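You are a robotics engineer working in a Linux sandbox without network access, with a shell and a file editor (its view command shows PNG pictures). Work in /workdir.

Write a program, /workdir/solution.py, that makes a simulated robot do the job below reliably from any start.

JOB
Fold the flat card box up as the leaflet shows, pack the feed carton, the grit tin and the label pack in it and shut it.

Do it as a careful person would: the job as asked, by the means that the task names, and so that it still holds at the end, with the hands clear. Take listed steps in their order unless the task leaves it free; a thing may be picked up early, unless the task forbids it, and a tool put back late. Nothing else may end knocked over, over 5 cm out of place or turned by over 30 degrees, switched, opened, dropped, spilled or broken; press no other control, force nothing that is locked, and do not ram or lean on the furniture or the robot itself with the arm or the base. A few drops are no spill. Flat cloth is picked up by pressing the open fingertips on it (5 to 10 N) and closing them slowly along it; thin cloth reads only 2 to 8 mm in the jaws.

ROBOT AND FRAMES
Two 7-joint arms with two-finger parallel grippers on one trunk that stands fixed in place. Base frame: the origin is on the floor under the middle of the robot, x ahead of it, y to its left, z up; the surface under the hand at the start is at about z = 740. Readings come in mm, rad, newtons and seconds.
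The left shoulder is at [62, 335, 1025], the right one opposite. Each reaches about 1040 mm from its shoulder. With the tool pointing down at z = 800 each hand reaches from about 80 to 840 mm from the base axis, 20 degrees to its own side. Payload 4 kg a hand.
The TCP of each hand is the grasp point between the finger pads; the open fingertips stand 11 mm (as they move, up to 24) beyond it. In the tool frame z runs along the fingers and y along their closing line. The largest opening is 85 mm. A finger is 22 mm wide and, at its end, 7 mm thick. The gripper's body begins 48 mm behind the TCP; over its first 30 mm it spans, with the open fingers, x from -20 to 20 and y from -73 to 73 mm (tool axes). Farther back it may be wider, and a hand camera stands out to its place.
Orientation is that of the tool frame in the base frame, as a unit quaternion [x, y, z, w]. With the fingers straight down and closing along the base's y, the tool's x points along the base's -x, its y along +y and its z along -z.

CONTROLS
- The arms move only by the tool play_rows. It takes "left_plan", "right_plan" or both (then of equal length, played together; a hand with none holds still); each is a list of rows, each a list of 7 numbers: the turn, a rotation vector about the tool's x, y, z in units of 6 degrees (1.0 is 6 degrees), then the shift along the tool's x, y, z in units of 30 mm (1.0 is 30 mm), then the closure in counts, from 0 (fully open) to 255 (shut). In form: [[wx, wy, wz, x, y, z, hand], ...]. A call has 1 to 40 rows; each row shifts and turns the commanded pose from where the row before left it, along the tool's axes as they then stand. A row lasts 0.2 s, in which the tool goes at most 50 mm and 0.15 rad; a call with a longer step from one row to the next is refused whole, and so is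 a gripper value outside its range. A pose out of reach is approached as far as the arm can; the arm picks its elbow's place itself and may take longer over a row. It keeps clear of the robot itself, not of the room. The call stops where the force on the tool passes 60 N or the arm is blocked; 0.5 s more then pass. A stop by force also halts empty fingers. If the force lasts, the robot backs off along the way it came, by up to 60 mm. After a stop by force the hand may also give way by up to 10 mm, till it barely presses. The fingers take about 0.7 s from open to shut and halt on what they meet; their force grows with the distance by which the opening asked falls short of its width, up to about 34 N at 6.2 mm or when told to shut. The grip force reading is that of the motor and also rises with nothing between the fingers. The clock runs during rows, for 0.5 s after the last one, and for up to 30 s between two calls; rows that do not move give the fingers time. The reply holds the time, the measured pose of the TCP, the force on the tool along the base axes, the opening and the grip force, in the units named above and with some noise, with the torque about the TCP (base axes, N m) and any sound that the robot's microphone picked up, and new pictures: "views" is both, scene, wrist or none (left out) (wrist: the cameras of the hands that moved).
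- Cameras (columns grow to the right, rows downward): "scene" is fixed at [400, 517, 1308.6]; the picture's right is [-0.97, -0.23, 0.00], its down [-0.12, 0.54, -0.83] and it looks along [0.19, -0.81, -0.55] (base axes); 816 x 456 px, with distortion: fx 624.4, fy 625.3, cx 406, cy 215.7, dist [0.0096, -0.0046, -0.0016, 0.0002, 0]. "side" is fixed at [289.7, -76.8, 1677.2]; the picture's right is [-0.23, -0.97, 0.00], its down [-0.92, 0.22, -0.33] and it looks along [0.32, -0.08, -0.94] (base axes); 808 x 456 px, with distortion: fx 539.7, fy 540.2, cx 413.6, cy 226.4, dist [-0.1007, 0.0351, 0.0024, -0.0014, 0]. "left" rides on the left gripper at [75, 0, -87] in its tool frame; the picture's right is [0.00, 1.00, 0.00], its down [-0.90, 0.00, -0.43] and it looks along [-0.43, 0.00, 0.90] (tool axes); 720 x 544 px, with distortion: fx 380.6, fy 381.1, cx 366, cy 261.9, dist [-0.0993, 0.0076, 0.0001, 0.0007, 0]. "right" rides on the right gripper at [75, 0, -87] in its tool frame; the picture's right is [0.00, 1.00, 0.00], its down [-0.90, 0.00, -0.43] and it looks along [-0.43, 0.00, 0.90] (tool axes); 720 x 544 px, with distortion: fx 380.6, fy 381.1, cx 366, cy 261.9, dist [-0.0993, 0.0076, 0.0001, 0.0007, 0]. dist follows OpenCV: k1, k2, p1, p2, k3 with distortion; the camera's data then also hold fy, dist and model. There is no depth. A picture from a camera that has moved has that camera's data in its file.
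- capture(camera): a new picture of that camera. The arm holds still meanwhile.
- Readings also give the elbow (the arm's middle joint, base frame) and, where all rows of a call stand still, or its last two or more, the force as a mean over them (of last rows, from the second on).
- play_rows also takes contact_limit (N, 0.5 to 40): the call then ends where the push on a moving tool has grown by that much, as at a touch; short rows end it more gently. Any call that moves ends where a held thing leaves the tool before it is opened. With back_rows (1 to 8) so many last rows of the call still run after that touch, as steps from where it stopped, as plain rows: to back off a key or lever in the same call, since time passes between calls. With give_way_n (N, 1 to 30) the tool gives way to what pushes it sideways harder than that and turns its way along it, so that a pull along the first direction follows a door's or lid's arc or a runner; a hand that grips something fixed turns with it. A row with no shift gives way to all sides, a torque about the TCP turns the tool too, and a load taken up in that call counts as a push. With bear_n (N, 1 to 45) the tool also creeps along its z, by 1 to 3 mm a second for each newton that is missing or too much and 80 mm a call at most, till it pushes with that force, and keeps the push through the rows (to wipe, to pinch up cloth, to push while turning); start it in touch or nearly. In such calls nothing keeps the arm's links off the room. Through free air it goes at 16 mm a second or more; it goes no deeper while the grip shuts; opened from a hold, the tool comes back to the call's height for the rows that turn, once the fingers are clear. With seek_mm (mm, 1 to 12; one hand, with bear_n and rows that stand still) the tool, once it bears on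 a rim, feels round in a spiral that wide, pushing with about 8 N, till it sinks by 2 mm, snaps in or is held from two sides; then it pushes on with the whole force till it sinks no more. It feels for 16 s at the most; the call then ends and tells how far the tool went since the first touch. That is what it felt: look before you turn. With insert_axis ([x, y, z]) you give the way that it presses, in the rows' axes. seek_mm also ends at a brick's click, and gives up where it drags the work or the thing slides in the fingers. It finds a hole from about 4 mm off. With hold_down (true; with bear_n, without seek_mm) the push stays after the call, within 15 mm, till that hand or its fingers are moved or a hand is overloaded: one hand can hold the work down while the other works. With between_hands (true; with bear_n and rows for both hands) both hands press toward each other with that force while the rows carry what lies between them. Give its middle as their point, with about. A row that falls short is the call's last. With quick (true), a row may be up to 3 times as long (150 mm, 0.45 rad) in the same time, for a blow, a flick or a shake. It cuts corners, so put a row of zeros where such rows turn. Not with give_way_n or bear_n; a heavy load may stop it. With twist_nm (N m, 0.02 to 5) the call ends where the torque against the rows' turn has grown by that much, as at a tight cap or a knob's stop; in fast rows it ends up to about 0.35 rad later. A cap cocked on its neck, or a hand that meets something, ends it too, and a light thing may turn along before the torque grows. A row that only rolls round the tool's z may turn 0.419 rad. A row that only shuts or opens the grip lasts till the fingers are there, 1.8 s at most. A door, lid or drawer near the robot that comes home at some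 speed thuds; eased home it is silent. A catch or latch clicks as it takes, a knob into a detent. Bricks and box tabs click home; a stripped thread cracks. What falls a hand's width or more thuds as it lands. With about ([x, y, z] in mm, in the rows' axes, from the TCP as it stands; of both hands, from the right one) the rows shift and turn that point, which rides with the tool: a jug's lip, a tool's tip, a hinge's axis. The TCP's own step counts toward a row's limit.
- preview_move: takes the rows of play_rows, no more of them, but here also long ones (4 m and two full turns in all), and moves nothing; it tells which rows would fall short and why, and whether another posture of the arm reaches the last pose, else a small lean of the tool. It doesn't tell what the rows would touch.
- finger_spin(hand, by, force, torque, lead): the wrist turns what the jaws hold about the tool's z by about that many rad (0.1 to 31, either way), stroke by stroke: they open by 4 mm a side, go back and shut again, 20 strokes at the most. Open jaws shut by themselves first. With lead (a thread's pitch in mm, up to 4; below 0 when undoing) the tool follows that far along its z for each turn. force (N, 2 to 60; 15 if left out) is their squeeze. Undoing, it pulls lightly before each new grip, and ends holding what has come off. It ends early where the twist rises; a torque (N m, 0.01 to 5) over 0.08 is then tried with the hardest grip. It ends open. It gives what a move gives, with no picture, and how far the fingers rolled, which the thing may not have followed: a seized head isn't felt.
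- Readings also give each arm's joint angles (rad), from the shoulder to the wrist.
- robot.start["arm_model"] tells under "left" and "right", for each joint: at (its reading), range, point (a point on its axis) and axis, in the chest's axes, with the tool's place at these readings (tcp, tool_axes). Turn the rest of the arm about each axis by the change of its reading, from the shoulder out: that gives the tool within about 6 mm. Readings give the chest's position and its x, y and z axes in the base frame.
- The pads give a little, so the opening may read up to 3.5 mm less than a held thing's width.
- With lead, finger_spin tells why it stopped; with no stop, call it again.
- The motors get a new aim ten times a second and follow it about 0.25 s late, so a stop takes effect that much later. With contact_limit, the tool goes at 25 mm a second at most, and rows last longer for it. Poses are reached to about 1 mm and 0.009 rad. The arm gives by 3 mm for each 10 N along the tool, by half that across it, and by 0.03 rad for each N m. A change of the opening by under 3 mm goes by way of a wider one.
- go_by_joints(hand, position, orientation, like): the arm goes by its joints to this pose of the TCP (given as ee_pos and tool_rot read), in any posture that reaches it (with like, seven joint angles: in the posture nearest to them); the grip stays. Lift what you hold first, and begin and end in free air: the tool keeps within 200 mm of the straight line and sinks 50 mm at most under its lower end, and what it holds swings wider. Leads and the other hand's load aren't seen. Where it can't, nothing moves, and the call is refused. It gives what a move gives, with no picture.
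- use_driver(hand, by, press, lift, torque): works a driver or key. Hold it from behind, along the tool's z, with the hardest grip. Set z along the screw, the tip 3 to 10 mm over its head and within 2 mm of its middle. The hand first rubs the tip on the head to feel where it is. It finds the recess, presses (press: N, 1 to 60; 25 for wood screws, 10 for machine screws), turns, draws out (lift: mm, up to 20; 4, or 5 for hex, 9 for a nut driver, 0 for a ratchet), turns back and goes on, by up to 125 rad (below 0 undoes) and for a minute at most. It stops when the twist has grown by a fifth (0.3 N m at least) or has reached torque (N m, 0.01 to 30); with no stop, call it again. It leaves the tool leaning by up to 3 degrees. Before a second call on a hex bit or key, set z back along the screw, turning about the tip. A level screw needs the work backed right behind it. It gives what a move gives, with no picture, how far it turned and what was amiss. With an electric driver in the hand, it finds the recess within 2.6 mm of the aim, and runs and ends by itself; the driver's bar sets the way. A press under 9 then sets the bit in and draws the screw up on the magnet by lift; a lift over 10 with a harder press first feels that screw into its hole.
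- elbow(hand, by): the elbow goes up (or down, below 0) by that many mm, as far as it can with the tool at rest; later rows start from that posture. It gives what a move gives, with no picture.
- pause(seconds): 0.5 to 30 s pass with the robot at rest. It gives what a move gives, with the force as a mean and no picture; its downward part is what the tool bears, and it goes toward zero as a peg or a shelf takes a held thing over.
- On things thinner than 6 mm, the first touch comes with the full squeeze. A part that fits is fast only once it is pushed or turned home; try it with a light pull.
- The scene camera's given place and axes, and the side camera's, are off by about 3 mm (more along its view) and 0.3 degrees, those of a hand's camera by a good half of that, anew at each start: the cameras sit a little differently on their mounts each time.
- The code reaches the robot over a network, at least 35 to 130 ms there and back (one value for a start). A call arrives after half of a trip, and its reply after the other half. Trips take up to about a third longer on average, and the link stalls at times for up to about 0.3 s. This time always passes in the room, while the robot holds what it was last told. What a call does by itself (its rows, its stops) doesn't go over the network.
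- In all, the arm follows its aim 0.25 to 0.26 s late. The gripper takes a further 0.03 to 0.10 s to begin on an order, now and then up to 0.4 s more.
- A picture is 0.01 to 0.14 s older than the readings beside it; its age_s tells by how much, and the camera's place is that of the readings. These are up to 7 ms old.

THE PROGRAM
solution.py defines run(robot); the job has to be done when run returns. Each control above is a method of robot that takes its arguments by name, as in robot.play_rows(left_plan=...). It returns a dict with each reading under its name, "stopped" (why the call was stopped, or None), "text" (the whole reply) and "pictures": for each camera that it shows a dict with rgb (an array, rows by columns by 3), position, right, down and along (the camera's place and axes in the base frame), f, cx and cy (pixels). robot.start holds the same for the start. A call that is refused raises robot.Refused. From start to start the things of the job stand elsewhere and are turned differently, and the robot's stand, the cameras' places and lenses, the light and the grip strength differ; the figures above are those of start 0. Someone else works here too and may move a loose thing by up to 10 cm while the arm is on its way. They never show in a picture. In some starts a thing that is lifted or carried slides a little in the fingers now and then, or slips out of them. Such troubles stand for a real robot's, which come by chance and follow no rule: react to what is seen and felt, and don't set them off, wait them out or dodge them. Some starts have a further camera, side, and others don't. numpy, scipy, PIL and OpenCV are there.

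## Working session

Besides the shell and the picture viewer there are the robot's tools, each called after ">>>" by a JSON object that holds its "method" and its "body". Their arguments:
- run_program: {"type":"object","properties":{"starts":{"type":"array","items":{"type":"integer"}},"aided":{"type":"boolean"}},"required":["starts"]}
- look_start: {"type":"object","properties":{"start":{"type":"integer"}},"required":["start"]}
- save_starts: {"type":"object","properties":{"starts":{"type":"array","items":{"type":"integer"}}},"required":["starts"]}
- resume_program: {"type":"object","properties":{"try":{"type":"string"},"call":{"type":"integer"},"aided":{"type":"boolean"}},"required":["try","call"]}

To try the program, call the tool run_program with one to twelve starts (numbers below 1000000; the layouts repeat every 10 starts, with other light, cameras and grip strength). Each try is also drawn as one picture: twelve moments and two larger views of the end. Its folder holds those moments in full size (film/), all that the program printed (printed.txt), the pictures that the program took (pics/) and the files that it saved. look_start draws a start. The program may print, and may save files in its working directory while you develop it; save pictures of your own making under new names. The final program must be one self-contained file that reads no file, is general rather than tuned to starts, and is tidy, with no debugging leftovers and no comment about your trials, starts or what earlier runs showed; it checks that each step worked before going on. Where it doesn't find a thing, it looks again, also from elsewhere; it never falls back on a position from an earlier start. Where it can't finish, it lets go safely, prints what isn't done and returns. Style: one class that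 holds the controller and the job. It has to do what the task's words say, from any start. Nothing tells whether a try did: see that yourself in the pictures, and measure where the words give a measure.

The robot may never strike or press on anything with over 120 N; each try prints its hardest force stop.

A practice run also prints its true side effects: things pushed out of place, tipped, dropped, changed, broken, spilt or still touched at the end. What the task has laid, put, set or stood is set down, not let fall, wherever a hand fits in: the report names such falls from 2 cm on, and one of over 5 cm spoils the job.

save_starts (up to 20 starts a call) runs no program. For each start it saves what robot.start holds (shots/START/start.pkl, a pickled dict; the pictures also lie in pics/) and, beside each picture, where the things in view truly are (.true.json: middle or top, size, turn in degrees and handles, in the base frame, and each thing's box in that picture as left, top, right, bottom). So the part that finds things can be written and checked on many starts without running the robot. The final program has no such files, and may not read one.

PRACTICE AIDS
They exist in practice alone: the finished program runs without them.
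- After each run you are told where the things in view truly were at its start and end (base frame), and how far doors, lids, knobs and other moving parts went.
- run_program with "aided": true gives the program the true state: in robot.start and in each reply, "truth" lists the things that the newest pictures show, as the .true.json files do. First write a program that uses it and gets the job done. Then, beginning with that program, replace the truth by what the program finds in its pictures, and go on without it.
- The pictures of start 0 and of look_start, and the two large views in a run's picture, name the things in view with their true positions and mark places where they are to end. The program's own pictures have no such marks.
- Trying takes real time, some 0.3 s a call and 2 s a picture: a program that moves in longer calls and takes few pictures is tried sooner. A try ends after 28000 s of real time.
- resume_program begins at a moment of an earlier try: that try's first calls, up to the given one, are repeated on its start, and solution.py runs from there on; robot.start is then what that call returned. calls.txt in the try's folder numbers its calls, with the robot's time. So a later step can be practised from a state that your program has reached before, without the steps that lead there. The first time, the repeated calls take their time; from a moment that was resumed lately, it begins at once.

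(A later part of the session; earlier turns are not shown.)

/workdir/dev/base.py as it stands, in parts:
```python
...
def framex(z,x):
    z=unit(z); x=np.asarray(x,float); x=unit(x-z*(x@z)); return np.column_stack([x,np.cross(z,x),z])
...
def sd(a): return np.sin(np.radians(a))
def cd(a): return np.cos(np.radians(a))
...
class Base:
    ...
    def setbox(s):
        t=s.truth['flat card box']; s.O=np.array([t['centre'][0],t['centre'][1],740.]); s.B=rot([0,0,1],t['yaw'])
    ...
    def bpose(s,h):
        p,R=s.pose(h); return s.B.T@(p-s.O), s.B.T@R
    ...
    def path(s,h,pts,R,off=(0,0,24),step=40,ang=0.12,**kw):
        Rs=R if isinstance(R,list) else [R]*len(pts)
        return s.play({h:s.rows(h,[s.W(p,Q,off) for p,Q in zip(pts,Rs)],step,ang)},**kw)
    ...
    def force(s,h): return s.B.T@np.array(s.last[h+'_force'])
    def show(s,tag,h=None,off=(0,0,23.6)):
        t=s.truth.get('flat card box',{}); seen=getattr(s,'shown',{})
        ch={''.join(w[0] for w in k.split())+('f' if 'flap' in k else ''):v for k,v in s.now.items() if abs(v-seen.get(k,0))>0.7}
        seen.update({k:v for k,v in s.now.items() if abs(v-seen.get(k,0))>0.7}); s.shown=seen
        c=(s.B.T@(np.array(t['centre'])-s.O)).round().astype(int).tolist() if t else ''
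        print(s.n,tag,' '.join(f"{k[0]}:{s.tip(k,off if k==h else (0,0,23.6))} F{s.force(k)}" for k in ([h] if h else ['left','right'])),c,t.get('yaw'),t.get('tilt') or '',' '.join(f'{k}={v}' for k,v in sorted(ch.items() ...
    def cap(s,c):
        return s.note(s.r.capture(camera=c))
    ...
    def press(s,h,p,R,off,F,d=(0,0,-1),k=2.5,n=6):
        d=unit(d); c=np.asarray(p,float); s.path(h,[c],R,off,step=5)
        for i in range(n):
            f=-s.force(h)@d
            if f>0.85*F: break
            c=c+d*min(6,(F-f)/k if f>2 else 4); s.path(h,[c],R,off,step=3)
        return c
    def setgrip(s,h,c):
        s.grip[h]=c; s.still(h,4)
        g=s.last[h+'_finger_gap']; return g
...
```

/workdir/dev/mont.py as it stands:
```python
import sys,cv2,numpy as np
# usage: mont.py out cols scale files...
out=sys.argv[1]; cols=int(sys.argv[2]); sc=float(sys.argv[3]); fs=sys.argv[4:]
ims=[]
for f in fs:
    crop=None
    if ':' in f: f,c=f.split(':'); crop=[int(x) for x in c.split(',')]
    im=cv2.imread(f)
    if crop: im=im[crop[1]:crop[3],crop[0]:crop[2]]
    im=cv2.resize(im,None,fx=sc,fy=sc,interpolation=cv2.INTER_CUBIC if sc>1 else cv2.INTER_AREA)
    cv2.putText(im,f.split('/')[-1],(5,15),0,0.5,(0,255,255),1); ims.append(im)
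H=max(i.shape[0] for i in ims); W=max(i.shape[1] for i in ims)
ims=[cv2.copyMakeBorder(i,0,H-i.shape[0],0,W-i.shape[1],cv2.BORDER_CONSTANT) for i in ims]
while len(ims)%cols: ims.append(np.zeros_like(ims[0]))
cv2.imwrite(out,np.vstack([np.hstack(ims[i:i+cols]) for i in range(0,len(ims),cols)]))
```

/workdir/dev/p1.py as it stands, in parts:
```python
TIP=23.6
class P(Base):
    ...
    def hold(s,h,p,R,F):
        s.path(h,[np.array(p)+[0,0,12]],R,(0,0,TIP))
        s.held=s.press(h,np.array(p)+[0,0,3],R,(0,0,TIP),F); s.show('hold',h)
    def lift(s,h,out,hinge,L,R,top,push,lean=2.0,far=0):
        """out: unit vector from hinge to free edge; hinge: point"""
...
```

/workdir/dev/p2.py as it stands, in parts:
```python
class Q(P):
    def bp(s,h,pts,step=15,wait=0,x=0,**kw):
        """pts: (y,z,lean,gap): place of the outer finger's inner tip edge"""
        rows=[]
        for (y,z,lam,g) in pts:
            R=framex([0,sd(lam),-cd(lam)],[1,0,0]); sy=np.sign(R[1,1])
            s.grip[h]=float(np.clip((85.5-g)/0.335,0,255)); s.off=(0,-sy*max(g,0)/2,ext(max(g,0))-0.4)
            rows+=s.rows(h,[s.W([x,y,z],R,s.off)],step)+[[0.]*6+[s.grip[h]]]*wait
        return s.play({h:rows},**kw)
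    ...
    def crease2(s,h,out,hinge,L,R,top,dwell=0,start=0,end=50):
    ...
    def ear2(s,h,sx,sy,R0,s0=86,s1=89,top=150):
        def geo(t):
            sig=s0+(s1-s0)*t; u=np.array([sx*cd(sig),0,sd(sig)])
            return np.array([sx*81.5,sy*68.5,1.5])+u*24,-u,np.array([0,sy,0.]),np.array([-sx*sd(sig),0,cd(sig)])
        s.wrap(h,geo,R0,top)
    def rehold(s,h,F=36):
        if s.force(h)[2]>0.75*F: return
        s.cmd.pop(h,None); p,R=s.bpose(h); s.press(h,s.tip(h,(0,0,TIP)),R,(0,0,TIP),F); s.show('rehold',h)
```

>>> {"method": "resume_program", "body": {"try": "034_start1", "call": 102, "aided": true}}

```text
start 1: the program ran to its end; ended at 265 s after 25 calls; force stops 0; side effects: kit box inner is still touched; kit box is still touched; picture: runs/036_start1/film.png
truly, at the start (base frame, mm): flat card box middle [533.0, -49.0, 741.0], turned 9.0 degrees; feed carton middle [764.0, 108.0, 749.0], turned 61.0 degrees; flat card box inside top [533.0, -47.0, 743.0], turned 9.0 degrees; grit tin middle [709.0, 216.0, 749.0], turned 13.0 degrees; label pack middle [724.0, -26.0, 749.0], turned -91.0 degrees; flat card box front wall middle [549.0, -144.0, 741.0], turned to -0.0 degrees (shut 90.0, open 0.0); flat card box wall top middle [553.0, -171.0, 741.0], turned to -0.0 degrees (shut 90.0, open 0.0); flat card box inner wall middle [557.0, -199.0, 741.0], turned to 0.0 degrees (shut 90.0, open 0.0); flat card box left front ear middle [444.0, -162.0, 741.0], turned to -0.0 degrees (shut 90.0, open 0.0); flat card box left side middle [428.0, -66.0, 741.0], turned to -0.0 degrees (shut 90.0, open 0.0); flat card box right front ear middle [653.0, -128.0, 741.0], turned to -0.0 degrees (shut 90.0, open 0.0); flat card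 box right side middle [638.0, -32.0, 741.0], turned to -0.0 degrees (shut 90.0, open 0.0); flat card box back wall middle [518.0, 46.0, 741.0], turned to -0.0 degrees (shut 90.0, open 0.0); flat card box left back ear middle [413.0, 29.0, 741.0], turned to 0.0 degrees (shut 90.0, open 0.0); flat card box lid flap middle [490.0, 221.0, 741.0], turned to 0.0 degrees (shut 90.0, open 0.0); flat card box right back ear middle [623.0, 63.0, 741.0], turned to 0.0 degrees (shut 90.0, open 0.0)
truly, at the end (base frame, mm): flat card box middle [537.0, -59.0, 741.0], turned 9.0 degrees; feed carton middle [764.0, 108.0, 749.0], turned 61.0 degrees; flat card box inside top [536.0, -57.0, 743.0], turned 9.0 degrees; grit tin middle [709.0, 216.0, 749.0], turned 13.0 degrees; label pack middle [724.0, -26.0, 749.0], turned -91.0 degrees; flat card box inner wall middle [545.0, -114.0, 774.0], turned to 102.1 degrees (shut 90.0, open 0.0); flat card box wall top middle [548.0, -129.0, 793.0], turned to 48.8 degrees (shut 90.0, open 0.0); flat card box front wall middle [548.0, -130.0, 766.0], turned to 87.6 degrees (shut 90.0, open 0.0); flat card box back wall middle [522.0, 37.0, 741.0], turned to 0.0 degrees (shut 90.0, open 0.0); flat card box right front ear middle [600.0, -118.0, 767.0], turned to 89.4 degrees (shut 90.0, open 0.0); flat card box right back ear middle [606.0, 49.0, 766.0], turned to -5.9 degrees (shut 90.0, open 0.0); flat card box left back ear middle [435.0, 22.0, 766.0], turned to -13.1 degrees (shut 90.0, open 0.0); flat card box left side middle [455.0, -71.0, 766.0], turned to 88.2 degrees (shut 90.0, open 0.0); flat card box right side middle [618.0, -46.0, 766.0], turned to 88.1 degrees (shut 90.0, open 0.0); flat card box lid middle [508.0, 127.0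, 742.0], turned to -0.0 degrees (shut 90.0, open 0.0); flat card box right lid wing middle [602.0, 144.0, 742.0], turned to 0.0 degrees (shut 90.0, open 0.0)
truly, parts that move: flat card box front wall turns from 90 (shut) to 0 (open) degrees: -0 at the start, -0 to 90.5 on the way, 87.6 at the end; flat card box wall top turns from 90 (shut) to 0 (open) degrees: -0 at the start, -0 to 69.5 on the way, 48.8 at the end; flat card box inner wall turns from 90 (shut) to 0 (open) degrees: 0 at the start, 0 to 121.8 on the way, 102.1 at the end; flat card box left front ear turns from 90 (shut) to 0 (open) degrees: -0 at the start, -0 to 90 on the way, 89.4 at the end; flat card box left side turns from 90 (shut) to 0 (open) degrees: -0 at the start, -0 to 88.3 on the way, 88.2 at the end; flat card box right front ear turns from 90 (shut) to 0 (open) degrees: -0 at the start, -0 to 90 on the way, 89.4 at the end; flat card box right side turns from 90 (shut) to 0 (open) degrees: -0 at the start, -0 to 88.3 on the way, 88.1 at the end; flat card box back wall turns from 90 (shut) to 0 (open) degrees: -0 at the start, -0 to 5.2 on the way, 0 at the end
1  l:[ 0.6 48.6  6.8] F[1.  0.3 1.9] r:[ -1.5 -67.9  16.5] F[-0.2 -1.  -2. ] [0, 0, 2] 9.0  fw=90.5 iw=121.0 lbe=-13.0 lfe=90.0 ls=87.8 rbe=-5.9 rfe=90.0 rs=87.8 wt=58.4
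6 rehold l:[ 1.  48.3  6.4] F[-4.2  8.8 35.5] [0, 0, 2] 9.0  iw=120.1 wt=59.4
7 open r:[ -0.1 -73.8  19.3] F[-2.1  0.   2.7] [0, 0, 1] 9.0  iw=121.8 wt=50.3
8 g11.3 5.9 r:[  0.6 -73.   18.1] F[-1.1  0.2  1.6] [1, 0, 1] 9.0  wt=53.6
9 tilt r:[  1.4 -68.3  18.7] F[-3.4 -1.5  0.2] [1, -1, 1] 9.0  iw=120.1 wt=56.0
   ! stopped in row 1 (right hand): the held thing left the tool; the commanded pose is now the measured one
10 z14 g10.9 3.2 [0.01, -0.04, -0.02] r:[  3.9 -68.7  17.4] F[-1.  -1.1 -0.7] [2, -1, 2] 9.0  
11 z11 g10.9 4.0 [-0.05, -0.05, -0.03] r:[  3.8 -68.8  13.6] F[-0.3 -2.5  4.7] [2, -1, 1] 9.0  
12 z8 g10.9 4.0 [-0.04, -0.02, 0.01] r:[  3.7 -68.6  10.3] F[-0.4 -1.5  3.9] [2, -1, 1] 9.0  wt=56.7
13 z5 g10.9 4.3 [-0.02, -0.07, 0.02] r:[  3.8 -68.9   6.9] F[ 1.3 -1.8  4. ] [2, -1, 1] 9.0  
14 z2 g10.9 3.7 [-0.03, 0.06, 0.01] r:[  3.8 -68.8   4.6] F[ 0.7 -2.5  6.8] [2, -1, 1] 9.0  wt=57.7
15 z-1 g10.4 2.9 [-0.1, 0.29, -0.01] r:[  3.7 -68.8   4. ] F[-1.  -2.7 12.1] [2, -1, 1] 9.0  iw=119.3 wt=58.5
16 z-4 g10.4 2.8 [-0.13, 0.31, -0.01] r:[  3.5 -69.    3.4] F[-4.1 -3.2 18.2] [2, -1, 1] 9.0  iw=115.9 wt=62.1
17 z-7 g10.4 2.8 [-0.19, 0.46, -0.08] r:[  3.6 -69.    3.2] F[-4.5 -2.3 22. ] [2, -1, 1] 9.0  iw=114.0 wt=64.2
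18 z-10 g10.4 3.0 [-0.2, 0.61, -0.09] r:[  3.6 -69.    2.9] F[-5.9 -2.9 27.9] [2, -1, 1] 9.0  iw=112.1 wt=66.2
19 z-13 g10.4 3.5 [-0.19, 0.67, -0.06] r:[  3.7 -68.8   3. ] F[-7.5 -3.3 34.5] [2, -1, 1] 9.0  iw=110.2 wt=68.2
20 z-16 g10.9 4.4 [-0.17, 0.71, -0.09] r:[  3.9 -68.7   2.9] F[-8.7 -5.1 39.9] [2, -1, 1] 9.0  iw=109.0 wt=69.4
24 open r:[  2.5 -67.3  19.4] F[1.  1.  0.6] [1, -4, 1] 9.0  fw=87.6 iw=102.0 wt=48.8
```

```bash
cd /workdir; cat > dev/e30.py <<'EOF'
def run(robot):
    b=Q(robot); b.cap('side'); b.setbox(); h='right'; b.show('')
    b.cmd.clear()
    b.rehold('left'); b.setbox()
    b.bp(h,[(-74,20,0,14)],wait=2); b.show('open',h,b.off)
    b.bp(h,[(-73.5,22,0,10.5)],wait=2); b.show(f'g{b.last[h+"_finger_gap"]} {b.last[h+"_gripper_force"]}',h,b.off)
    off=(-11,0,23.4)
    Rt=lambda t: framex([sd(t),0,-cd(t)],[1,0,0])
    b.path(h,[[-11+t*0.2,-68.3,22] for t in (15,30,45,55)],[Rt(t) for t in (15,30,45,55)],off); b.show('tilt',h,off)
    for z in (19,16,13,10,7,4,1,-2,-5,-8,-11,-14):
        b.path(h,[[0,-68.3,z]],Rt(55),off); b.show(f'z{z} g{b.last[h+"_finger_gap"]} {b.last[h+"_torque"]}',h,off)
        if b.force(h)[2]>45: break
    b.cap('left'); b.cap('side')
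    b.path(h,[[0,-68.3,22]],Rt(55),off); b.setgrip(h,150); b.show('open',h,off)
    b.cap('left')
EOF
cat dev/base.py dev/p1.py dev/p2.py dev/e30.py > solution.py
```

```text
(no output)
```

>>> {"method": "resume_program", "body": {"try": "034_start1", "call": 102, "aided": true}}

```text
start 1: the program ran to its end; ended at 263 s after 25 calls; force stops 0; side effects: kit box inner is still touched; kit box is still touched; picture: runs/037_start1/film.png
truly, at the start (base frame, mm): flat card box middle [533.0, -49.0, 741.0], turned 9.0 degrees; feed carton middle [764.0, 108.0, 749.0], turned 61.0 degrees; flat card box inside top [533.0, -47.0, 743.0], turned 9.0 degrees; grit tin middle [709.0, 216.0, 749.0], turned 13.0 degrees; label pack middle [724.0, -26.0, 749.0], turned -91.0 degrees; flat card box front wall middle [549.0, -144.0, 741.0], turned to -0.0 degrees (shut 90.0, open 0.0); flat card box wall top middle [553.0, -171.0, 741.0], turned to -0.0 degrees (shut 90.0, open 0.0); flat card box inner wall middle [557.0, -199.0, 741.0], turned to 0.0 degrees (shut 90.0, open 0.0); flat card box left front ear middle [444.0, -162.0, 741.0], turned to -0.0 degrees (shut 90.0, open 0.0); flat card box left side middle [428.0, -66.0, 741.0], turned to -0.0 degrees (shut 90.0, open 0.0); flat card box right front ear middle [653.0, -128.0, 741.0], turned to -0.0 degrees (shut 90.0, open 0.0); flat card box right side middle [638.0, -32.0, 741.0], turned to -0.0 degrees (shut 90.0, open 0.0); flat card box back wall middle [518.0, 46.0, 741.0], turned to -0.0 degrees (shut 90.0, open 0.0); flat card box left back ear middle [413.0, 29.0, 741.0], turned to 0.0 degrees (shut 90.0, open 0.0); flat card box lid flap middle [490.0, 221.0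, 741.0], turned to 0.0 degrees (shut 90.0, open 0.0); flat card box right back ear middle [623.0, 63.0, 741.0], turned to 0.0 degrees (shut 90.0, open 0.0)
truly, at the end (base frame, mm): flat card box middle [536.0, -57.0, 741.0], turned 9.0 degrees; feed carton middle [764.0, 108.0, 749.0], turned 61.0 degrees; flat card box inside top [536.0, -55.0, 743.0], turned 9.0 degrees; grit tin middle [709.0, 216.0, 749.0], turned 13.0 degrees; label pack middle [724.0, -26.0, 749.0], turned -91.0 degrees; flat card box wall top middle [547.0, -127.0, 793.0], turned to 51.4 degrees (shut 90.0, open 0.0); flat card box inner wall middle [545.0, -113.0, 774.0], turned to 101.3 degrees (shut 90.0, open 0.0); flat card box front wall middle [547.0, -129.0, 766.0], turned to 87.8 degrees (shut 90.0, open 0.0); flat card box back wall middle [522.0, 38.0, 741.0], turned to 0.0 degrees (shut 90.0, open 0.0); flat card box right front ear middle [599.0, -117.0, 767.0], turned to 89.4 degrees (shut 90.0, open 0.0); flat card box right back ear middle [606.0, 50.0, 766.0], turned to -5.9 degrees (shut 90.0, open 0.0); flat card box left back ear middle [434.0, 23.0, 766.0], turned to -13.0 degrees (shut 90.0, open 0.0); flat card box left side middle [455.0, -70.0, 766.0], turned to 88.3 degrees (shut 90.0, open 0.0); flat card box right side middle [618.0, -44.0, 766.0], turned to 88.1 degrees (shut 90.0, open 0.0); flat card box lid middle [508.0, 128.0, 742.0], turned to -0.0 degrees (shut 90.0, open 0.0); flat card box right lid wing middle [602.0, 146.0, 742.0], turned to 0.0 degrees (shut 90.0, open 0.0)
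truly, parts that move: flat card box front wall turns from 90 (shut) to 0 (open) degrees: -0 at the start, -0 to 90.5 on the way, 87.8 at the end; flat card box wall top turns from 90 (shut) to 0 (open) degrees: -0 at the start, -0 to 70.2 on the way, 51.4 at the end; flat card box inner wall turns from 90 (shut) to 0 (open) degrees: 0 at the start, 0 to 122.6 on the way, 101.3 at the end; flat card box left front ear turns from 90 (shut) to 0 (open) degrees: -0 at the start, -0 to 90 on the way, 89.6 at the end; flat card box left side turns from 90 (shut) to 0 (open) degrees: -0 at the start, -0 to 88.3 on the way, 88.3 at the end; flat card box right front ear turns from 90 (shut) to 0 (open) degrees: -0 at the start, -0 to 90 on the way, 89.4 at the end; flat card box right side turns from 90 (shut) to 0 (open) degrees: -0 at the start, -0 to 88.3 on the way, 88.1 at the end; flat card box back wall turns from 90 (shut) to 0 (open) degrees: -0 at the start, -0 to 2.8 on the way, 0 at the end
1  l:[ 0.6 48.6  6.8] F[1.  0.3 1.9] r:[ -1.5 -67.9  16.5] F[-0.2 -1.  -2. ] [0, 0, 2] 9.0  fw=90.5 iw=121.0 lbe=-13.0 lfe=90.0 ls=87.8 rbe=-5.9 rfe=90.0 rs=87.8 wt=58.4
6 rehold l:[ 1.  48.3  6.4] F[-4.2  8.8 35.4] [0, 0, 2] 9.0  iw=120.1 wt=59.4
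7 open r:[ -0.4 -73.4  20.8] F[-1.3  0.1  1.3] [0, 0, 1] 9.0  iw=122.6 wt=48.0
8 g11.5 5.5 r:[ -0.2 -72.6  21.9] F[ 0.3  0.5 -3.3] [0, 0, 2] 9.0  wt=52.0
9 tilt r:[ -0.7 -68.3  25.4] F[-3.  -0.7  0.1] [1, -1, 1] 9.0  iw=120.2 wt=54.4
10 z19 g11.2 [-0.02, -0.01, -0.01] r:[  0.6 -68.4  24. ] F[-1.8 -2.5  3.5] [2, -1, 1] 9.0  
11 z16 g11.2 [-0.06, -0.05, -0.05] r:[  1.8 -68.3  21.9] F[-0.1 -3.   4.6] [2, -1, 1] 9.0  
12 z13 g11.2 [-0.03, -0.08, -0.08] r:[  1.9 -68.4  19.7] F[ 0.5 -2.7  5.3] [2, -1, 1] 9.0  
   ! stopped in row 1 (right hand): the held thing left the tool; the commanded pose is now the measured one
13 z10 g11.2 [0.02, 0.01, -0.03] r:[  2.4 -68.6  17.3] F[ 0.3 -1.5  0. ] [2, -1, 2] 9.0  wt=55.4
14 z7 g10.9 [-0.22, 0.5, -0.17] r:[  2.  -68.5  13.7] F[ 0.5 -1.4 17.1] [2, -1, 1] 9.0  iw=118.5 wt=58.2
15 z4 g11.1 [-0.25, 0.69, -0.22] r:[  1.8 -68.7  12.7] F[-0.4 -2.2 21.7] [2, -1, 1] 9.0  iw=111.9 wt=65.0
16 z1 g11.1 [-0.26, 0.83, -0.2] r:[  1.8 -68.7  11.8] F[-2.7 -3.3 26.4] [2, -1, 1] 9.0  fw=89.7 iw=107.2 wt=69.8
17 z-2 g11.1 [-0.28, 1.04, -0.18] r:[  1.8 -68.7  11.6] F[-3.3 -2.4 29.9] [2, -1, 1] 9.0  
18 z-5 g11.1 [-0.3, 1.24, -0.2] r:[  1.6 -68.6  11.3] F[-3.7 -2.3 35. ] [2, -1, 1] 9.0  
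19 z-8 g11.1 [-0.38, 1.49, -0.15] r:[  1.5 -68.5  11. ] F[-4.4 -2.6 43. ] [2, -1, 1] 9.0  
20 z-11 g11.1 [-0.43, 1.76, -0.16] r:[  1.4 -68.5  10.8] F[-5.1 -1.9 49.7] [2, -1, 1] 9.0  
24 open r:[ -0.4 -67.6  20.6] F[1.  1.1 0.5] [1, -2, 1] 9.0  fw=87.8 iw=101.3 wt=51.4
```

```bash
cd /workdir; cat > dev/e30.py <<'EOF'
def run(robot):
    b=Q(robot); b.cap('side'); b.setbox(); h='right'; b.show('')
    b.cmd.clear()
    b.rehold('left'); b.setbox()
    b.bp(h,[(-74,22,0,14)],wait=2); b.show('open',h,b.off)
    off=(-11,0,23.4)
    Rt=lambda t: framex([sd(t),0,-cd(t)],[1,0,0])
    b.path(h,[[-11+t*0.2,-67,20] for t in (15,30,45,55)],[Rt(t) for t in (15,30,45,55)],off); b.show('tilt',h,off)
    b.path(h,[[0,-67,14]],Rt(55),off); b.show('tilt',h,off)
    b.setgrip(h,(85.5-7.5)/0.335)
    for z in (13,10,7,4,1,-2,-5,-8,-11,-14):
        b.path(h,[[0,-67.5,z]],Rt(55),off); b.show(f'z{z} g{b.last[h+"_finger_gap"]} {b.last[h+"_gripper_force"]}',h,off)
        if b.force(h)[2]>45: break
    b.cap('left'); b.cap('side')
    b.setgrip(h,190); b.path(h,[[0,-68.3,22]],Rt(55),off); b.setgrip(h,150); b.show('open',h,off)
    b.cap('left')
EOF
cat dev/base.py dev/p1.py dev/p2.py dev/e30.py > solution.py
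```

```text
(no output)
```

>>> {"method": "resume_program", "body": {"try": "034_start1", "call": 102, "aided": true}}

```text
start 1: the program ran to its end; ended at 266 s after 25 calls; force stops 0; side effects: kit box is still touched; picture: runs/038_start1/film.png
truly, at the start (base frame, mm): flat card box middle [533.0, -49.0, 741.0], turned 9.0 degrees; feed carton middle [764.0, 108.0, 749.0], turned 61.0 degrees; flat card box inside top [533.0, -47.0, 743.0], turned 9.0 degrees; grit tin middle [709.0, 216.0, 749.0], turned 13.0 degrees; label pack middle [724.0, -26.0, 749.0], turned -91.0 degrees; flat card box front wall middle [549.0, -144.0, 741.0], turned to -0.0 degrees (shut 90.0, open 0.0); flat card box wall top middle [553.0, -171.0, 741.0], turned to -0.0 degrees (shut 90.0, open 0.0); flat card box inner wall middle [557.0, -199.0, 741.0], turned to 0.0 degrees (shut 90.0, open 0.0); flat card box left front ear middle [444.0, -162.0, 741.0], turned to -0.0 degrees (shut 90.0, open 0.0); flat card box left side middle [428.0, -66.0, 741.0], turned to -0.0 degrees (shut 90.0, open 0.0); flat card box right front ear middle [653.0, -128.0, 741.0], turned to -0.0 degrees (shut 90.0, open 0.0); flat card box right side middle [638.0, -32.0, 741.0], turned to -0.0 degrees (shut 90.0, open 0.0); flat card box back wall middle [518.0, 46.0, 741.0], turned to -0.0 degrees (shut 90.0, open 0.0); flat card box left back ear middle [413.0, 29.0, 741.0], turned to 0.0 degrees (shut 90.0, open 0.0); flat card box lid flap middle [490.0, 221.0, 741.0], turned to 0.0 degrees (shut 90.0, open 0.0); flat card box right back ear middle [623.0, 63.0, 741.0], turned to 0.0 degrees (shut 90.0, open 0.0)
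truly, at the end (base frame, mm): flat card box middle [537.0, -56.0, 741.0], turned 9.0 degrees; feed carton middle [764.0, 108.0, 749.0], turned 61.0 degrees; flat card box inside top [536.0, -54.0, 743.0], turned 9.0 degrees; grit tin middle [709.0, 216.0, 749.0], turned 13.0 degrees; label pack middle [724.0, -26.0, 749.0], turned -91.0 degrees; flat card box wall top middle [547.0, -124.0, 791.0], turned to 85.2 degrees (shut 90.0, open 0.0); flat card box inner wall middle [547.0, -120.0, 767.0], turned to 93.9 degrees (shut 90.0, open 0.0); flat card box front wall middle [548.0, -127.0, 766.0], turned to 89.4 degrees (shut 90.0, open 0.0); flat card box back wall middle [522.0, 39.0, 742.0], turned to 0.0 degrees (shut 90.0, open 0.0); flat card box left front ear middle [495.0, -132.0, 766.0], turned to 89.6 degrees (shut 90.0, open 0.0); flat card box right front ear middle [599.0, -116.0, 766.0], turned to 89.6 degrees (shut 90.0, open 0.0); flat card box right back ear middle [606.0, 51.0, 766.0], turned to -5.9 degrees (shut 90.0, open 0.0); flat card box left back ear middle [435.0, 25.0, 766.0], turned to -13.0 degrees (shut 90.0, open 0.0); flat card box left side middle [456.0, -68.0, 766.0], turned to 89.1 degrees (shut 90.0, open 0.0); flat card box right side middle [618.0, -43.0, 766.0], turned to 89.1 degrees (shut 90.0, open 0.0); flat card box lid middle [508.0, 129.0, 742.0], turned to -0.1 degrees (shut 90.0, open 0.0)
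truly, parts that move: flat card box front wall turns from 90 (shut) to 0 (open) degrees: -0 at the start, -0 to 90.5 on the way, 89.4 at the end; flat card box wall top turns from 90 (shut) to 0 (open) degrees: -0 at the start, -0 to 86.5 on the way, 85.2 at the end; flat card box inner wall turns from 90 (shut) to 0 (open) degrees: 0 at the start, 0 to 122.2 on the way, 93.9 at the end; flat card box left front ear turns from 90 (shut) to 0 (open) degrees: -0 at the start, -0 to 90 on the way, 89.6 at the end; flat card box left side turns from 90 (shut) to 0 (open) degrees: -0 at the start, -0 to 89.1 on the way, 89.1 at the end; flat card box right front ear turns from 90 (shut) to 0 (open) degrees: -0 at the start, -0 to 90 on the way, 89.6 at the end; flat card box right side turns from 90 (shut) to 0 (open) degrees: -0 at the start, -0 to 89.1 on the way, 89.1 at the end; flat card box back wall turns from 90 (shut) to 0 (open) degrees: -0 at the start, -0 to 0.9 on the way, 0 at the end
1  l:[ 0.6 48.6  6.8] F[1.  0.3 1.9] r:[ -1.5 -67.9  16.5] F[-0.2 -1.  -2. ] [0, 0, 2] 9.0  fw=90.5 iw=121.0 lbe=-13.0 lfe=90.0 ls=87.8 rbe=-5.9 rfe=90.0 rs=87.8 wt=58.4
6 rehold l:[ 1.  48.3  6.4] F[-5.7  8.9 34.6] [0, 0, 2] 9.0  iw=120.1 wt=59.3
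7 open r:[ -0.3 -73.4  23. ] F[-1.5 -0.4  1.2] [0, 0, 1] 9.0  iw=122.2 wt=47.9
8 tilt r:[ -1.  -67.2  22.7] F[-3.3 -1.5  2.7] [1, -1, 1] 9.0  iw=120.9 wt=50.9
   ! stopped in row 1 (right hand): the held thing left the tool; the commanded pose is now the measured one
9 tilt r:[  0.9 -68.4  20.6] F[ 1.8 -1.4 -1.2] [2, -3, 3] 9.0 1 bw=0.9 iw=120.0 wt=48.6
11 z13 g9.5 10.0 r:[  0.5 -69.7  18.4] F[-2.5 -5.9  8.3] [2, -1, 1] 9.0  bw=0.0 wt=58.8
12 z10 g9.0 9.6 r:[  0.9 -69.6  15.8] F[-1.7 -7.1 10.5] [2, -1, 1] 9.0  wt=59.6
13 z7 g9.0 8.9 r:[  1.2 -69.4  14.8] F[-0.7 -7.4 15.1] [2, -1, 1] 9.0  iw=119.3
14 z4 g9.0 9.7 r:[  0.9 -69.5  14.1] F[-2.6 -7.1 21.9] [2, -1, 1] 9.0  iw=118.6 wt=60.9
15 z1 g9.6 10.4 r:[  0.9 -69.4  13.2] F[-2.9 -6.8 27.5] [2, -1, 1] 9.0  iw=113.5 wt=66.4
16 z-2 g9.8 11.7 r:[  0.9 -69.4  11.4] F[-5.6 -6.8 30. ] [2, -1, 1] 9.0  iw=101.3 ls=88.8 rs=88.8 wt=79.1
   ! heard: click, click
17 z-5 g9.8 11.0 r:[  0.9 -69.3  11. ] F[-6.7 -6.9 36.1] [2, -1, 1] 9.0  iw=100.4 wt=80.0
18 z-8 g9.8 11.2 r:[  0.9 -69.2  10.7] F[-6.7 -6.1 40.9] [2, -1, 1] 9.0  iw=97.9 wt=82.6
19 z-11 g9.8 11.2 r:[  0.8 -69.1  10.2] F[-8.9 -5.8 47.2] [2, -1, 1] 9.0  iw=94.3 wt=86.2
24 open r:[ -0.6 -64.5  21.8] F[-0.6  0.3  0.5] [2, -1, 1] 9.0  fw=89.4 wt=85.2
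```

```bash
cd /workdir; cat >> dev/p2.py <<'EOF'
    def unhold(s,h,up=60):
        s.cmd.pop(h,None); p,R=s.bpose(h); s.path(h,[p+[0,0,up]],R,(0,0,0))
EOF
cat > dev/e31.py <<'EOF'
def run(robot):
    b=Q(robot); b.cap('side'); b.setbox(); f='right'; l='left'; b.show('')
    b.cmd.clear()
    b.setgrip(f,150)
    p,R=b.bpose(f); b.path(f,[p+[0,0,70]],R,(0,0,0))
    b.unhold(l,120)
    RV=framex([0,0,-1],[1,0,0])
    b.path(l,[[0,120,130]],RV); b.setbox()
    b.grip[f]=255
    R45=framex([0,sd(45),-cd(45)],[1,0,0])
    b.path(f,[[0,-66,90]],R45); b.setbox()
    b.path(f,[[0,-64,62]],R45); b.press(f,[0,-64,56],R45,(0,0,TIP),15); b.show('hold',f); b.setbox()
    b.ear2(l,-1,1,RV,89,89,170); b.rehold(f,15); b.setbox()
    b.path(l,[[0,120,110]],RV)
    b.ear2(l,1,1,RV,89,89,170)
    b.grip[l]=255
    RW=framex([0,-sd(20),-cd(20)],[1,0,0])
    b.path(l,[[80,150,120],[140,260,100]],[RV,RW])
    b.unhold(f,60)
    R30=framex([0,sd(30),-cd(30)],[1,0,0])
    b.path(f,[[0,160,110],[0,160,30]],R30); b.setbox()
    b.hold(f,[0,160,4],R30,38)
    for sx in (1,-1):
        b.path(l,[[140*sx,260,80]],RW); b.setbox()
        b.lift(l,[sx,0,0],[77*sx,212,1.5],41,RW,50,12); b.setbox()
        b.crease2(l,[sx,0,0],[77*sx,215,1.5],41,RW,165,3); b.rehold(f)
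        b.path(l,[[100*sx,280,90]],RW)
    RF=framex([0,0,-1],[0,1,0])
    b.path(l,[[0,320,60]],RF); b.setbox()
    b.unhold(f,20); b.path(f,[[0,130,30]],R30); b.hold(f,[0,130,4],R30,38)
    b.lift(l,[0,1,0],[0,253.5,1.5],41,RF,50,14); b.setbox()
    b.crease2(l,[0,1,0],[0,253.5,1.5],41,RF,180,15)
    b.cap('side'); b.show('')
EOF
cat dev/base.py dev/p1.py dev/p2.py dev/e31.py > solution.py; tail -3 runs/038_start1/calls.txt
```

```text
125 263.9 s play_rows
126 265.5 s play_rows
127 265.6 s capture
```

>>> {"method": "resume_program", "body": {"try": "038_start1", "call": 126, "aided": true}}

```text
start 1: the program ran to its end; ended at 429 s after 81 calls; force stops 0; side effects: kit box lid is still touched; picture: runs/039_start1/film.png
truly, at the start (base frame, mm): flat card box middle [533.0, -49.0, 741.0], turned 9.0 degrees; feed carton middle [764.0, 108.0, 749.0], turned 61.0 degrees; flat card box inside top [533.0, -47.0, 743.0], turned 9.0 degrees; grit tin middle [709.0, 216.0, 749.0], turned 13.0 degrees; label pack middle [724.0, -26.0, 749.0], turned -91.0 degrees; flat card box front wall middle [549.0, -144.0, 741.0], turned to -0.0 degrees (shut 90.0, open 0.0); flat card box wall top middle [553.0, -171.0, 741.0], turned to -0.0 degrees (shut 90.0, open 0.0); flat card box inner wall middle [557.0, -199.0, 741.0], turned to 0.0 degrees (shut 90.0, open 0.0); flat card box left front ear middle [444.0, -162.0, 741.0], turned to -0.0 degrees (shut 90.0, open 0.0); flat card box left side middle [428.0, -66.0, 741.0], turned to -0.0 degrees (shut 90.0, open 0.0); flat card box right front ear middle [653.0, -128.0, 741.0], turned to -0.0 degrees (shut 90.0, open 0.0); flat card box right side middle [638.0, -32.0, 741.0],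 turned to -0.0 degrees (shut 90.0, open 0.0); flat card box back wall middle [518.0, 46.0, 741.0], turned to -0.0 degrees (shut 90.0, open 0.0); flat card box left back ear middle [413.0, 29.0, 741.0], turned to 0.0 degrees (shut 90.0, open 0.0); flat card box lid flap middle [490.0, 221.0, 741.0], turned to 0.0 degrees (shut 90.0, open 0.0); flat card box right back ear middle [623.0, 63.0, 741.0], turned to 0.0 degrees (shut 90.0, open 0.0)
truly, at the end (base frame, mm): flat card box middle [542.0, -59.0, 742.0], turned 10.0 degrees; feed carton middle [764.0, 108.0, 749.0], turned 61.0 degrees; flat card box inside top [542.0, -57.0, 743.0], turned 10.0 degrees; grit tin middle [709.0, 216.0, 749.0], turned 13.0 degrees; label pack middle [724.0, -26.0, 749.0], turned -91.0 degrees; flat card box back wall middle [525.0, 36.0, 741.0], turned to -0.2 degrees (shut 90.0, open 0.0); flat card box lid middle [510.0, 126.0, 741.0], turned to 0.2 degrees (shut 90.0, open 0.0); flat card box right back ear middle [584.0, 16.0, 766.0], turned to 93.4 degrees (shut 90.0, open 0.0); flat card box left back ear middle [477.0, -2.0, 766.0], turned to 92.8 degrees (shut 90.0, open 0.0); flat card box lid flap middle [499.0, 186.0, 761.0], turned to 103.6 degrees (shut 90.0, open 0.0); flat card box right lid wing middle [583.0, 142.0, 760.0], turned to 96.1 degrees (shut 90.0, open 0.0); flat card box left lid wing middle [415.0, 112.0, 742.0], turned to 0.5 degrees (shut 90.0, open 0.0); flat card box right side middle [622.0, -45.0, 766.0], turned to 89.5 degrees (shut 90.0, open 0.0); flat card box left side middle [461.0, -73.0, 766.0], turned to 89.2 degrees (shut 90.0, open 0.0); flat card box inner wall middle [553.0, -123.0, 767.0], turned to 94.4 degrees (shut 90.0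, open 0.0); flat card box wall top middle [554.0, -126.0, 791.0], turned to 84.7 degrees (shut 90.0, open 0.0)
truly, parts that move: flat card box front wall turns from 90 (shut) to 0 (open) degrees: -0 at the start, -0 to 90.5 on the way, 89.4 at the end; flat card box wall top turns from 90 (shut) to 0 (open) degrees: -0 at the start, -0 to 86.3 on the way, 84.7 at the end; flat card box inner wall turns from 90 (shut) to 0 (open) degrees: 0 at the start, 0 to 122.2 on the way, 94.4 at the end; flat card box left front ear turns from 90 (shut) to 0 (open) degrees: -0 at the start, -0 to 90 on the way, 89.6 at the end; flat card box left side turns from 90 (shut) to 0 (open) degrees: -0 at the start, -0 to 89.7 on the way, 89.2 at the end; flat card box right front ear turns from 90 (shut) to 0 (open) degrees: -0 at the start, -0 to 90 on the way, 89.6 at the end; flat card box right side turns from 90 (shut) to 0 (open) degrees: -0 at the start, -0 to 89.7 on the way, 89.5 at the end; flat card box back wall turns from 90 (shut) to 0 (open) degrees: -0 at the start, -0.5 to 0.9 on the way, -0.2 at the end
1  l:[-0.1 49.   6.7] F[1.6 0.6 3.6] r:[  4.4 -63.1  29.9] F[-0.3 -0.6 -0.1] [0, 0, 1] 9.0  fw=89.4 iw=94.1 lbe=-13.0 lfe=89.6 ls=89.1 rbe=-5.9 rfe=89.6 rs=89.1 wt=85.0
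12 hold r:[  0.3 -64.9  54. ] F[-2.1 -2.  15.9] [0, 0, 1] 9.0  fw=90.4
   ! stopped in row 1 (left hand): the held thing left the tool; the commanded pose is now the measured one
15 top g8.3 l:[-77.9  42.7  24.8] F[ 0.3 -0.1 -0.1] [2, 1, 2] 8.0  fw=89.4 lbe=172.0
17 rest l:[-80.1  64.7  74.6] F[-0.1 -0.2  0.3] [1, 1, 2] 8.0  lbe=93.1
22 rehold r:[  1.5 -64.7  53.9] F[-3.8  0.  14.8] [1, 1, 2] 8.0  
26 top g10.1 l:[79.4 43.8 26.2] F[-2.6  0.6 -0.2] [-1, 1, 2] 9.0  rbe=172.0
28 rest l:[80.5 67.5 73.5] F[ 0.1  0.1 -0.7] [-1, 1, 2] 9.0  rbe=93.7
36 hold r:[  1.6 159.8   3.4] F[-11.2  -8.1  35. ] [1, 2, 1] 9.0  
40 down l:[123.5 212.8   2.1] F[-2.9  2.2  9.6] [1, 0, 2] 9.0  
42 push l:[117.7 212.5   1.9] F[12.7 -1.8  2.5] [1, 0, 2] 9.0  
43 lifted l:[104.5 214.9  30.3] F[8.8 1.6 3.5] [2, 1, 2] 10.0  rlw=44.4
44 off l:[124.2 212.9  28.4] F[ 0.2  0.2 -0.5] [2, 1, 2] 10.0  rlw=17.8
47 over l:[ 47.  216.   11.7] F[ 1.9 -0.5  3.3] [0, 0, 2] 10.0  rlw=165.9
48 rest l:[112.4 216.2  67.8] F[-0.2 -0.6 -0.2] [0, 0, 2] 10.0  rlw=96.2
52 down l:[-122.5  213.3    2.1] F[-1.3  0.1  4.9] [1, 0, 2] 10.0  
55 push l:[-115.7  213.     2.1] F[-12.1   1.6   7.8] [2, 0, 2] 10.0  
56 lifted l:[-96.1 212.3  27.9] F[ 0.6 -0.6  0.2] [3, 0, 2] 9.0  
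57 off l:[-124.   213.2   29.3] F[-0.3  0.8 -0.5] [3, 0, 2] 9.0  
60 over l:[-47.5 215.8  11.7] F[ 0.   0.9 -1.3] [0, 0, 2] 9.0  
61 rest l:[-112.   215.6   69.9] F[-0.8 -0.5  0. ] [0, 0, 2] 9.0  
68 hold r:[ -4.7 126.5   3.6] F[-10.   -8.5  33.6] [-4, -10, 2] 10.0  
71 down l:[  0.8 300.7   0.8] F[-1.1  1.7  7.7] [-4, -10, 2] 10.0  
74 push l:[  1.2 285.3   0.7] F[-0.3 13.8  9.1] [-3, -9, 2] 10.0  
75 lifted l:[  1.2 273.6  29.9] F[-0.6 10.1  5.3] [-3, -9, 2] 10.0  lff=45.2
76 off l:[  0.6 301.5  30. ] F[-0.4 -0.6  0. ] [-3, -9, 2] 10.0  lff=18.0
79 over l:[  0.2 222.6   7.2] F[-1.7  0.8  7.8] [1, 0, 2] 10.0  lff=172.0
80 rest l:[ -0.5 290.3  69.4] F[-0.  -0.7 -0.2] [1, 0, 2] 10.0  lff=103.6
81  l:[ -0.6 301.3  69.4] F[-0.  -0.7 -0.2] r:[  2.2 136.5   3.3] F[-8.3 -7.  33.2] [1, 0, 2] 10.0
```

```bash
cd /workdir; cat > dev/e32.py <<'EOF'
def run(robot):
    b=Q(robot); b.cap('side'); b.setbox(); f='right'; l='left'; b.show('')
    RW=framex([0,-sd(15),-cd(15)],[1,0,0]); sx=-1
    b.path(l,[[-60,300,90],[140*sx,260,80]],RW); b.setbox()
    b.lift(l,[sx,0,0],[77*sx,205,1.5],41,RW,50,15); b.setbox()
    b.crease2(l,[sx,0,0],[77*sx,205,1.5],41,RW,165,3)
    b.path(l,[[100*sx,290,90]],RW)
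    RF=framex([0,0,-1],[0,1,0])
    b.path(l,[[0,300,70]],RF); b.setbox()
    b.unhold(f,100)
    R15=framex([0,sd(15),-cd(15)],[1,0,0])
    b.path(f,[[0,10,110]],R15); b.setbox(); b.hold(f,[0,10,4],R15,25); b.setbox()
    b.lift(l,[0,1,0],[0,71.5,1.5],183.5,RF,40,6,lean=1,far=1)
    off=(-11,0,TIP)
    for seg in ((45,50,55,60),(65,70,75),(80,85,90)):
        b.path(l,[[0,71.5+182*cd(a)+1.5*sd(a),182*sd(a)-min(12,(a-40))] for a in seg],RF,off,step=10); b.show(f'a{seg[-1]}',l,off)
    b.cap('side'); b.show('')
EOF
cat dev/base.py dev/p1.py dev/p2.py dev/e32.py > solution.py; tail -3 runs/039_start1/calls.txt
```

```text
205 421.6 s play_rows
206 428.4 s play_rows
207 428.5 s capture
```

>>> {"method": "resume_program", "body": {"try": "039_start1", "call": 206, "aided": true}}

```text
start 1: the program ran to its end; ended at 485 s after 30 calls; force stops 0; side effects: kit box is still touched; picture: runs/040_start1/film.png
truly, at the start (base frame, mm): flat card box middle [533.0, -49.0, 741.0], turned 9.0 degrees; feed carton middle [764.0, 108.0, 749.0], turned 61.0 degrees; flat card box inside top [533.0, -47.0, 743.0], turned 9.0 degrees; grit tin middle [709.0, 216.0, 749.0], turned 13.0 degrees; label pack middle [724.0, -26.0, 749.0], turned -91.0 degrees; flat card box front wall middle [549.0, -144.0, 741.0], turned to -0.0 degrees (shut 90.0, open 0.0); flat card box wall top middle [553.0, -171.0, 741.0], turned to -0.0 degrees (shut 90.0, open 0.0); flat card box inner wall middle [557.0, -199.0, 741.0], turned to 0.0 degrees (shut 90.0, open 0.0); flat card box left front ear middle [444.0, -162.0, 741.0], turned to -0.0 degrees (shut 90.0, open 0.0); flat card box left side middle [428.0, -66.0, 741.0], turned to -0.0 degrees (shut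 90.0, open 0.0); flat card box right front ear middle [653.0, -128.0, 741.0], turned to -0.0 degrees (shut 90.0, open 0.0); flat card box right side middle [638.0, -32.0, 741.0], turned to -0.0 degrees (shut 90.0, open 0.0); flat card box back wall middle [518.0, 46.0, 741.0], turned to -0.0 degrees (shut 90.0, open 0.0); flat card box left back ear middle [413.0, 29.0, 741.0], turned to 0.0 degrees (shut 90.0, open 0.0); flat card box lid flap middle [490.0, 221.0, 741.0], turned to 0.0 degrees (shut 90.0, open 0.0); flat card box right back ear middle [623.0, 63.0, 741.0], turned to 0.0 degrees (shut 90.0, open 0.0)
truly, at the end (base frame, mm): flat card box middle [540.0, -77.0, 741.0], turned 8.0 degrees; feed carton middle [764.0, 108.0, 749.0], turned 61.0 degrees; flat card box inside top [540.0, -76.0, 743.0], turned 8.0 degrees; grit tin middle [709.0, 216.0, 749.0], turned 13.0 degrees; label pack middle [724.0, -26.0, 749.0], turned -91.0 degrees; flat card box inner wall middle [549.0, -141.0, 767.0], turned to 94.5 degrees (shut 90.0, open 0.0); flat card box front wall middle [550.0, -148.0, 766.0], turned to 89.4 degrees (shut 90.0, open 0.0); flat card box wall top middle [550.0, -145.0, 791.0], turned to 84.7 degrees (shut 90.0, open 0.0); flat card box left side middle [459.0, -89.0, 766.0], turned to 89.1 degrees (shut 90.0, open 0.0); flat card box left front ear middle [497.0, -152.0, 766.0], turned to 89.6 degrees (shut 90.0, open 0.0); flat card box left back ear middle [477.0, -19.0, 766.0], turned to 93.3 degrees (shut 90.0, open 0.0); flat card box right side middle [620.0, -66.0, 766.0], turned to 91.2 degrees (shut 90.0, open 0.0); flat card box right front ear middle [601.0, -138.0, 765.0], turned to 89.6 degrees (shut 90.0, open 0.0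); flat card box right back ear middle [584.0, -4.0, 765.0], turned to 93.6 degrees (shut 90.0, open 0.0); flat card box back wall middle [527.0, 18.0, 741.0], turned to 0.2 degrees (shut 90.0, open 0.0); flat card box lid middle [514.0, 108.0, 742.0], turned to -0.2 degrees (shut 90.0, open 0.0)
truly, parts that move: flat card box front wall turns from 90 (shut) to 0 (open) degrees: -0 at the start, -0 to 90.5 on the way, 89.4 at the end; flat card box wall top turns from 90 (shut) to 0 (open) degrees: -0 at the start, -0 to 85.1 on the way, 84.7 at the end; flat card box inner wall turns from 90 (shut) to 0 (open) degrees: 0 at the start, 0 to 94.5 on the way, 94.5 at the end; flat card box left front ear turns from 90 (shut) to 0 (open) degrees: -0 at the start, -0 to 90 on the way, 89.6 at the end; flat card box left side turns from 90 (shut) to 0 (open) degrees: -0 at the start, -0 to 90 on the way, 89.1 at the end; flat card box right front ear turns from 90 (shut) to 0 (open) degrees: -0 at the start, -0 to 90 on the way, 89.6 at the end; flat card box right side turns from 90 (shut) to 0 (open) degrees: -0 at the start, -0 to 91.5 on the way, 91.2 at the end; flat card box back wall turns from 90 (shut) to 0 (open) degrees: -0 at the start, -0.5 to 0.2 on the way, 0.2 at the end
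1  l:[ -9.8 316.   69.2] F[1.1 0.  0.2] r:[  0.5 154.8   3.1] F[-11.4  -6.7  48. ] [0, 0, 2] 8.0  iw=94.3 lbe=93.3 ls=89.2 rbe=93.7 rlw=96.2 rs=91.3 wt=84.8
4 down l:[-122.4  205.9    1.8] F[-1.2  2.  11.8] [0, 0, 2] 8.0  
6 push l:[-118.1  206.     1.2] F[-14.    2.3  14.7] [0, 1, 2] 8.0  
7 lifted l:[-108.8  207.3   22.6] F[-14.3   4.6   4.5] [2, 1, 2] 8.0  llw=31.7
8 off l:[-123.   205.4   26.5] F[-0.7 -0.7  0.2] [2, 1, 2] 8.0  llw=10.6
11 over l:[-46.6 205.5   9.7] F[-2.2 -0.5  3. ] [0, 0, 2] 8.0  llw=168.5
12 rest l:[-111.4  205.3   66.2] F[-0.  -0.1 -0.9] [0, 0, 2] 8.0  llw=97.7
18 hold r:[-4.9  4.9  2.7] F[-9.8 -3.  41. ] [0, 0, 1] 8.0  fw=89.4 lfe=89.6 rfe=89.6
20 down l:[  0.7 261.7   3.2] F[-2.1  1.8  7.5] [0, 0, 1] 8.0  
25 push l:[  2.4 245.5   3.2] F[-0.3  3.7  8.3] [1, 0, 1] 8.0  
26 lifted l:[  0.1 202.  113.4] F[ 0.1  0.1 -0.6] [1, 1, 1] 8.0  
27 a60 l:[ -0.  164.  144.7] F[-0.4  0.2  0.1] [1, 1, 1] 8.0  
28 a75 l:[  0.1 120.4 161.9] F[ 0.1 -1.5  0.9] [1, 1, 1] 8.0  
29 a90 l:[ -0.2  73.2 168.9] F[ 0.1 -0.8 -0.7] [1, 1, 1] 8.0  
30  l:[ -0.2  84.2 168.9] F[ 0.1 -0.8 -0.7] r:[-4.2  5.1  2.6] F[-9.2 -2.1 40.2] [1, 1, 1] 8.0
```

```bash
cd /workdir; python dev/mont.py pics/m.png 2 0.9 $(ls runs/040_start1/pics/*side.png | tail -2)
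```

```text
(no output)
```

View /workdir/pics/m.png

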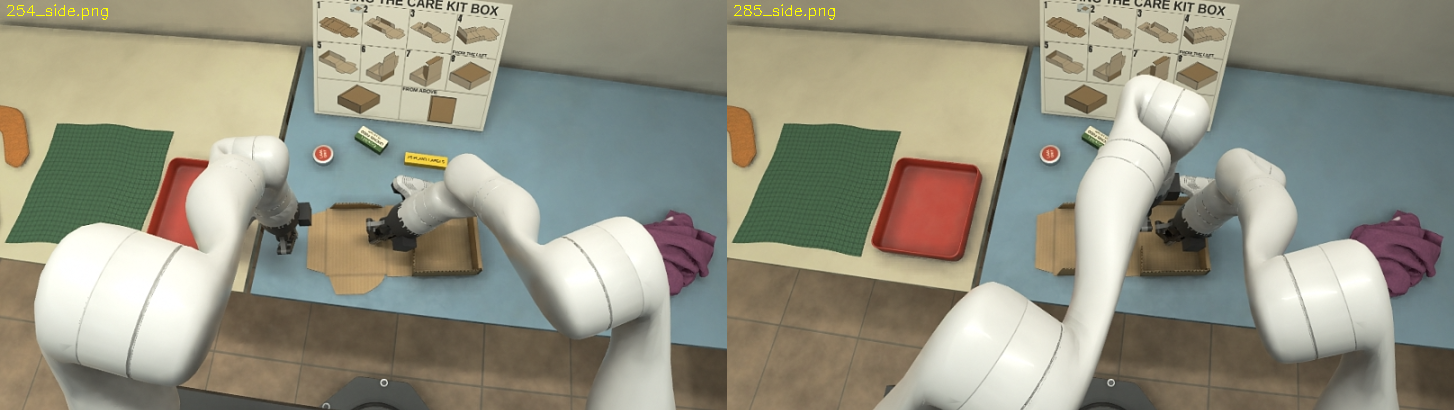

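```bash
cd /workdir; cat > dev/e32.py <<'EOF'
def run(robot):
    b=Q(robot); b.cap('side'); b.setbox(); f='right'; l='left'; b.show('')
    RW=framex([0,-sd(10),-cd(10)],[1,0,0]); sx=-1
    b.path(l,[[-60,300,90],[140*sx,260,80]],RW); b.setbox()
    b.lift(l,[sx,0,0],[77*sx,210,1.5],41,RW,55,15); b.setbox()
    b.crease2(l,[sx,0,0],[77*sx,210,1.5],41,RW,165,3)
    b.path(l,[[100*sx,290,90]],RW)
    RF=framex([0,0,-1],[0,1,0])
    b.path(l,[[0,300,70]],RF); b.setbox()
    b.lift(l,[0,1,0],[0,253.5,1.5],41,RF,55,15); b.setbox()
    b.crease2(l,[0,1,0],[0,253.5,1.5],41,RF,180,15)
    b.unhold(f,100)
    R15=framex([0,sd(20),-cd(20)],[1,0,0])
    b.path(f,[[0,15,110]],R15); b.setbox(); b.hold(f,[0,15,4],R15,20); b.setbox()
    b.lift(l,[0,1,0],[0,71.5,1.5],183.5,RF,40,6,lean=1,far=1)
    off=(-11,0,TIP)
    for seg in ((45,50,55,60),(65,70,75)):
        b.path(l,[[0,71.5+182*cd(a)+1.5*sd(a),182*sd(a)-min(12,(a-40))] for a in seg],RF,off,step=10); b.show(f'a{seg[-1]}',l,off)
    b.cap('side'); b.show('')
EOF
cat dev/base.py dev/p1.py dev/p2.py dev/e32.py > solution.py
```

```text
(no output)
```

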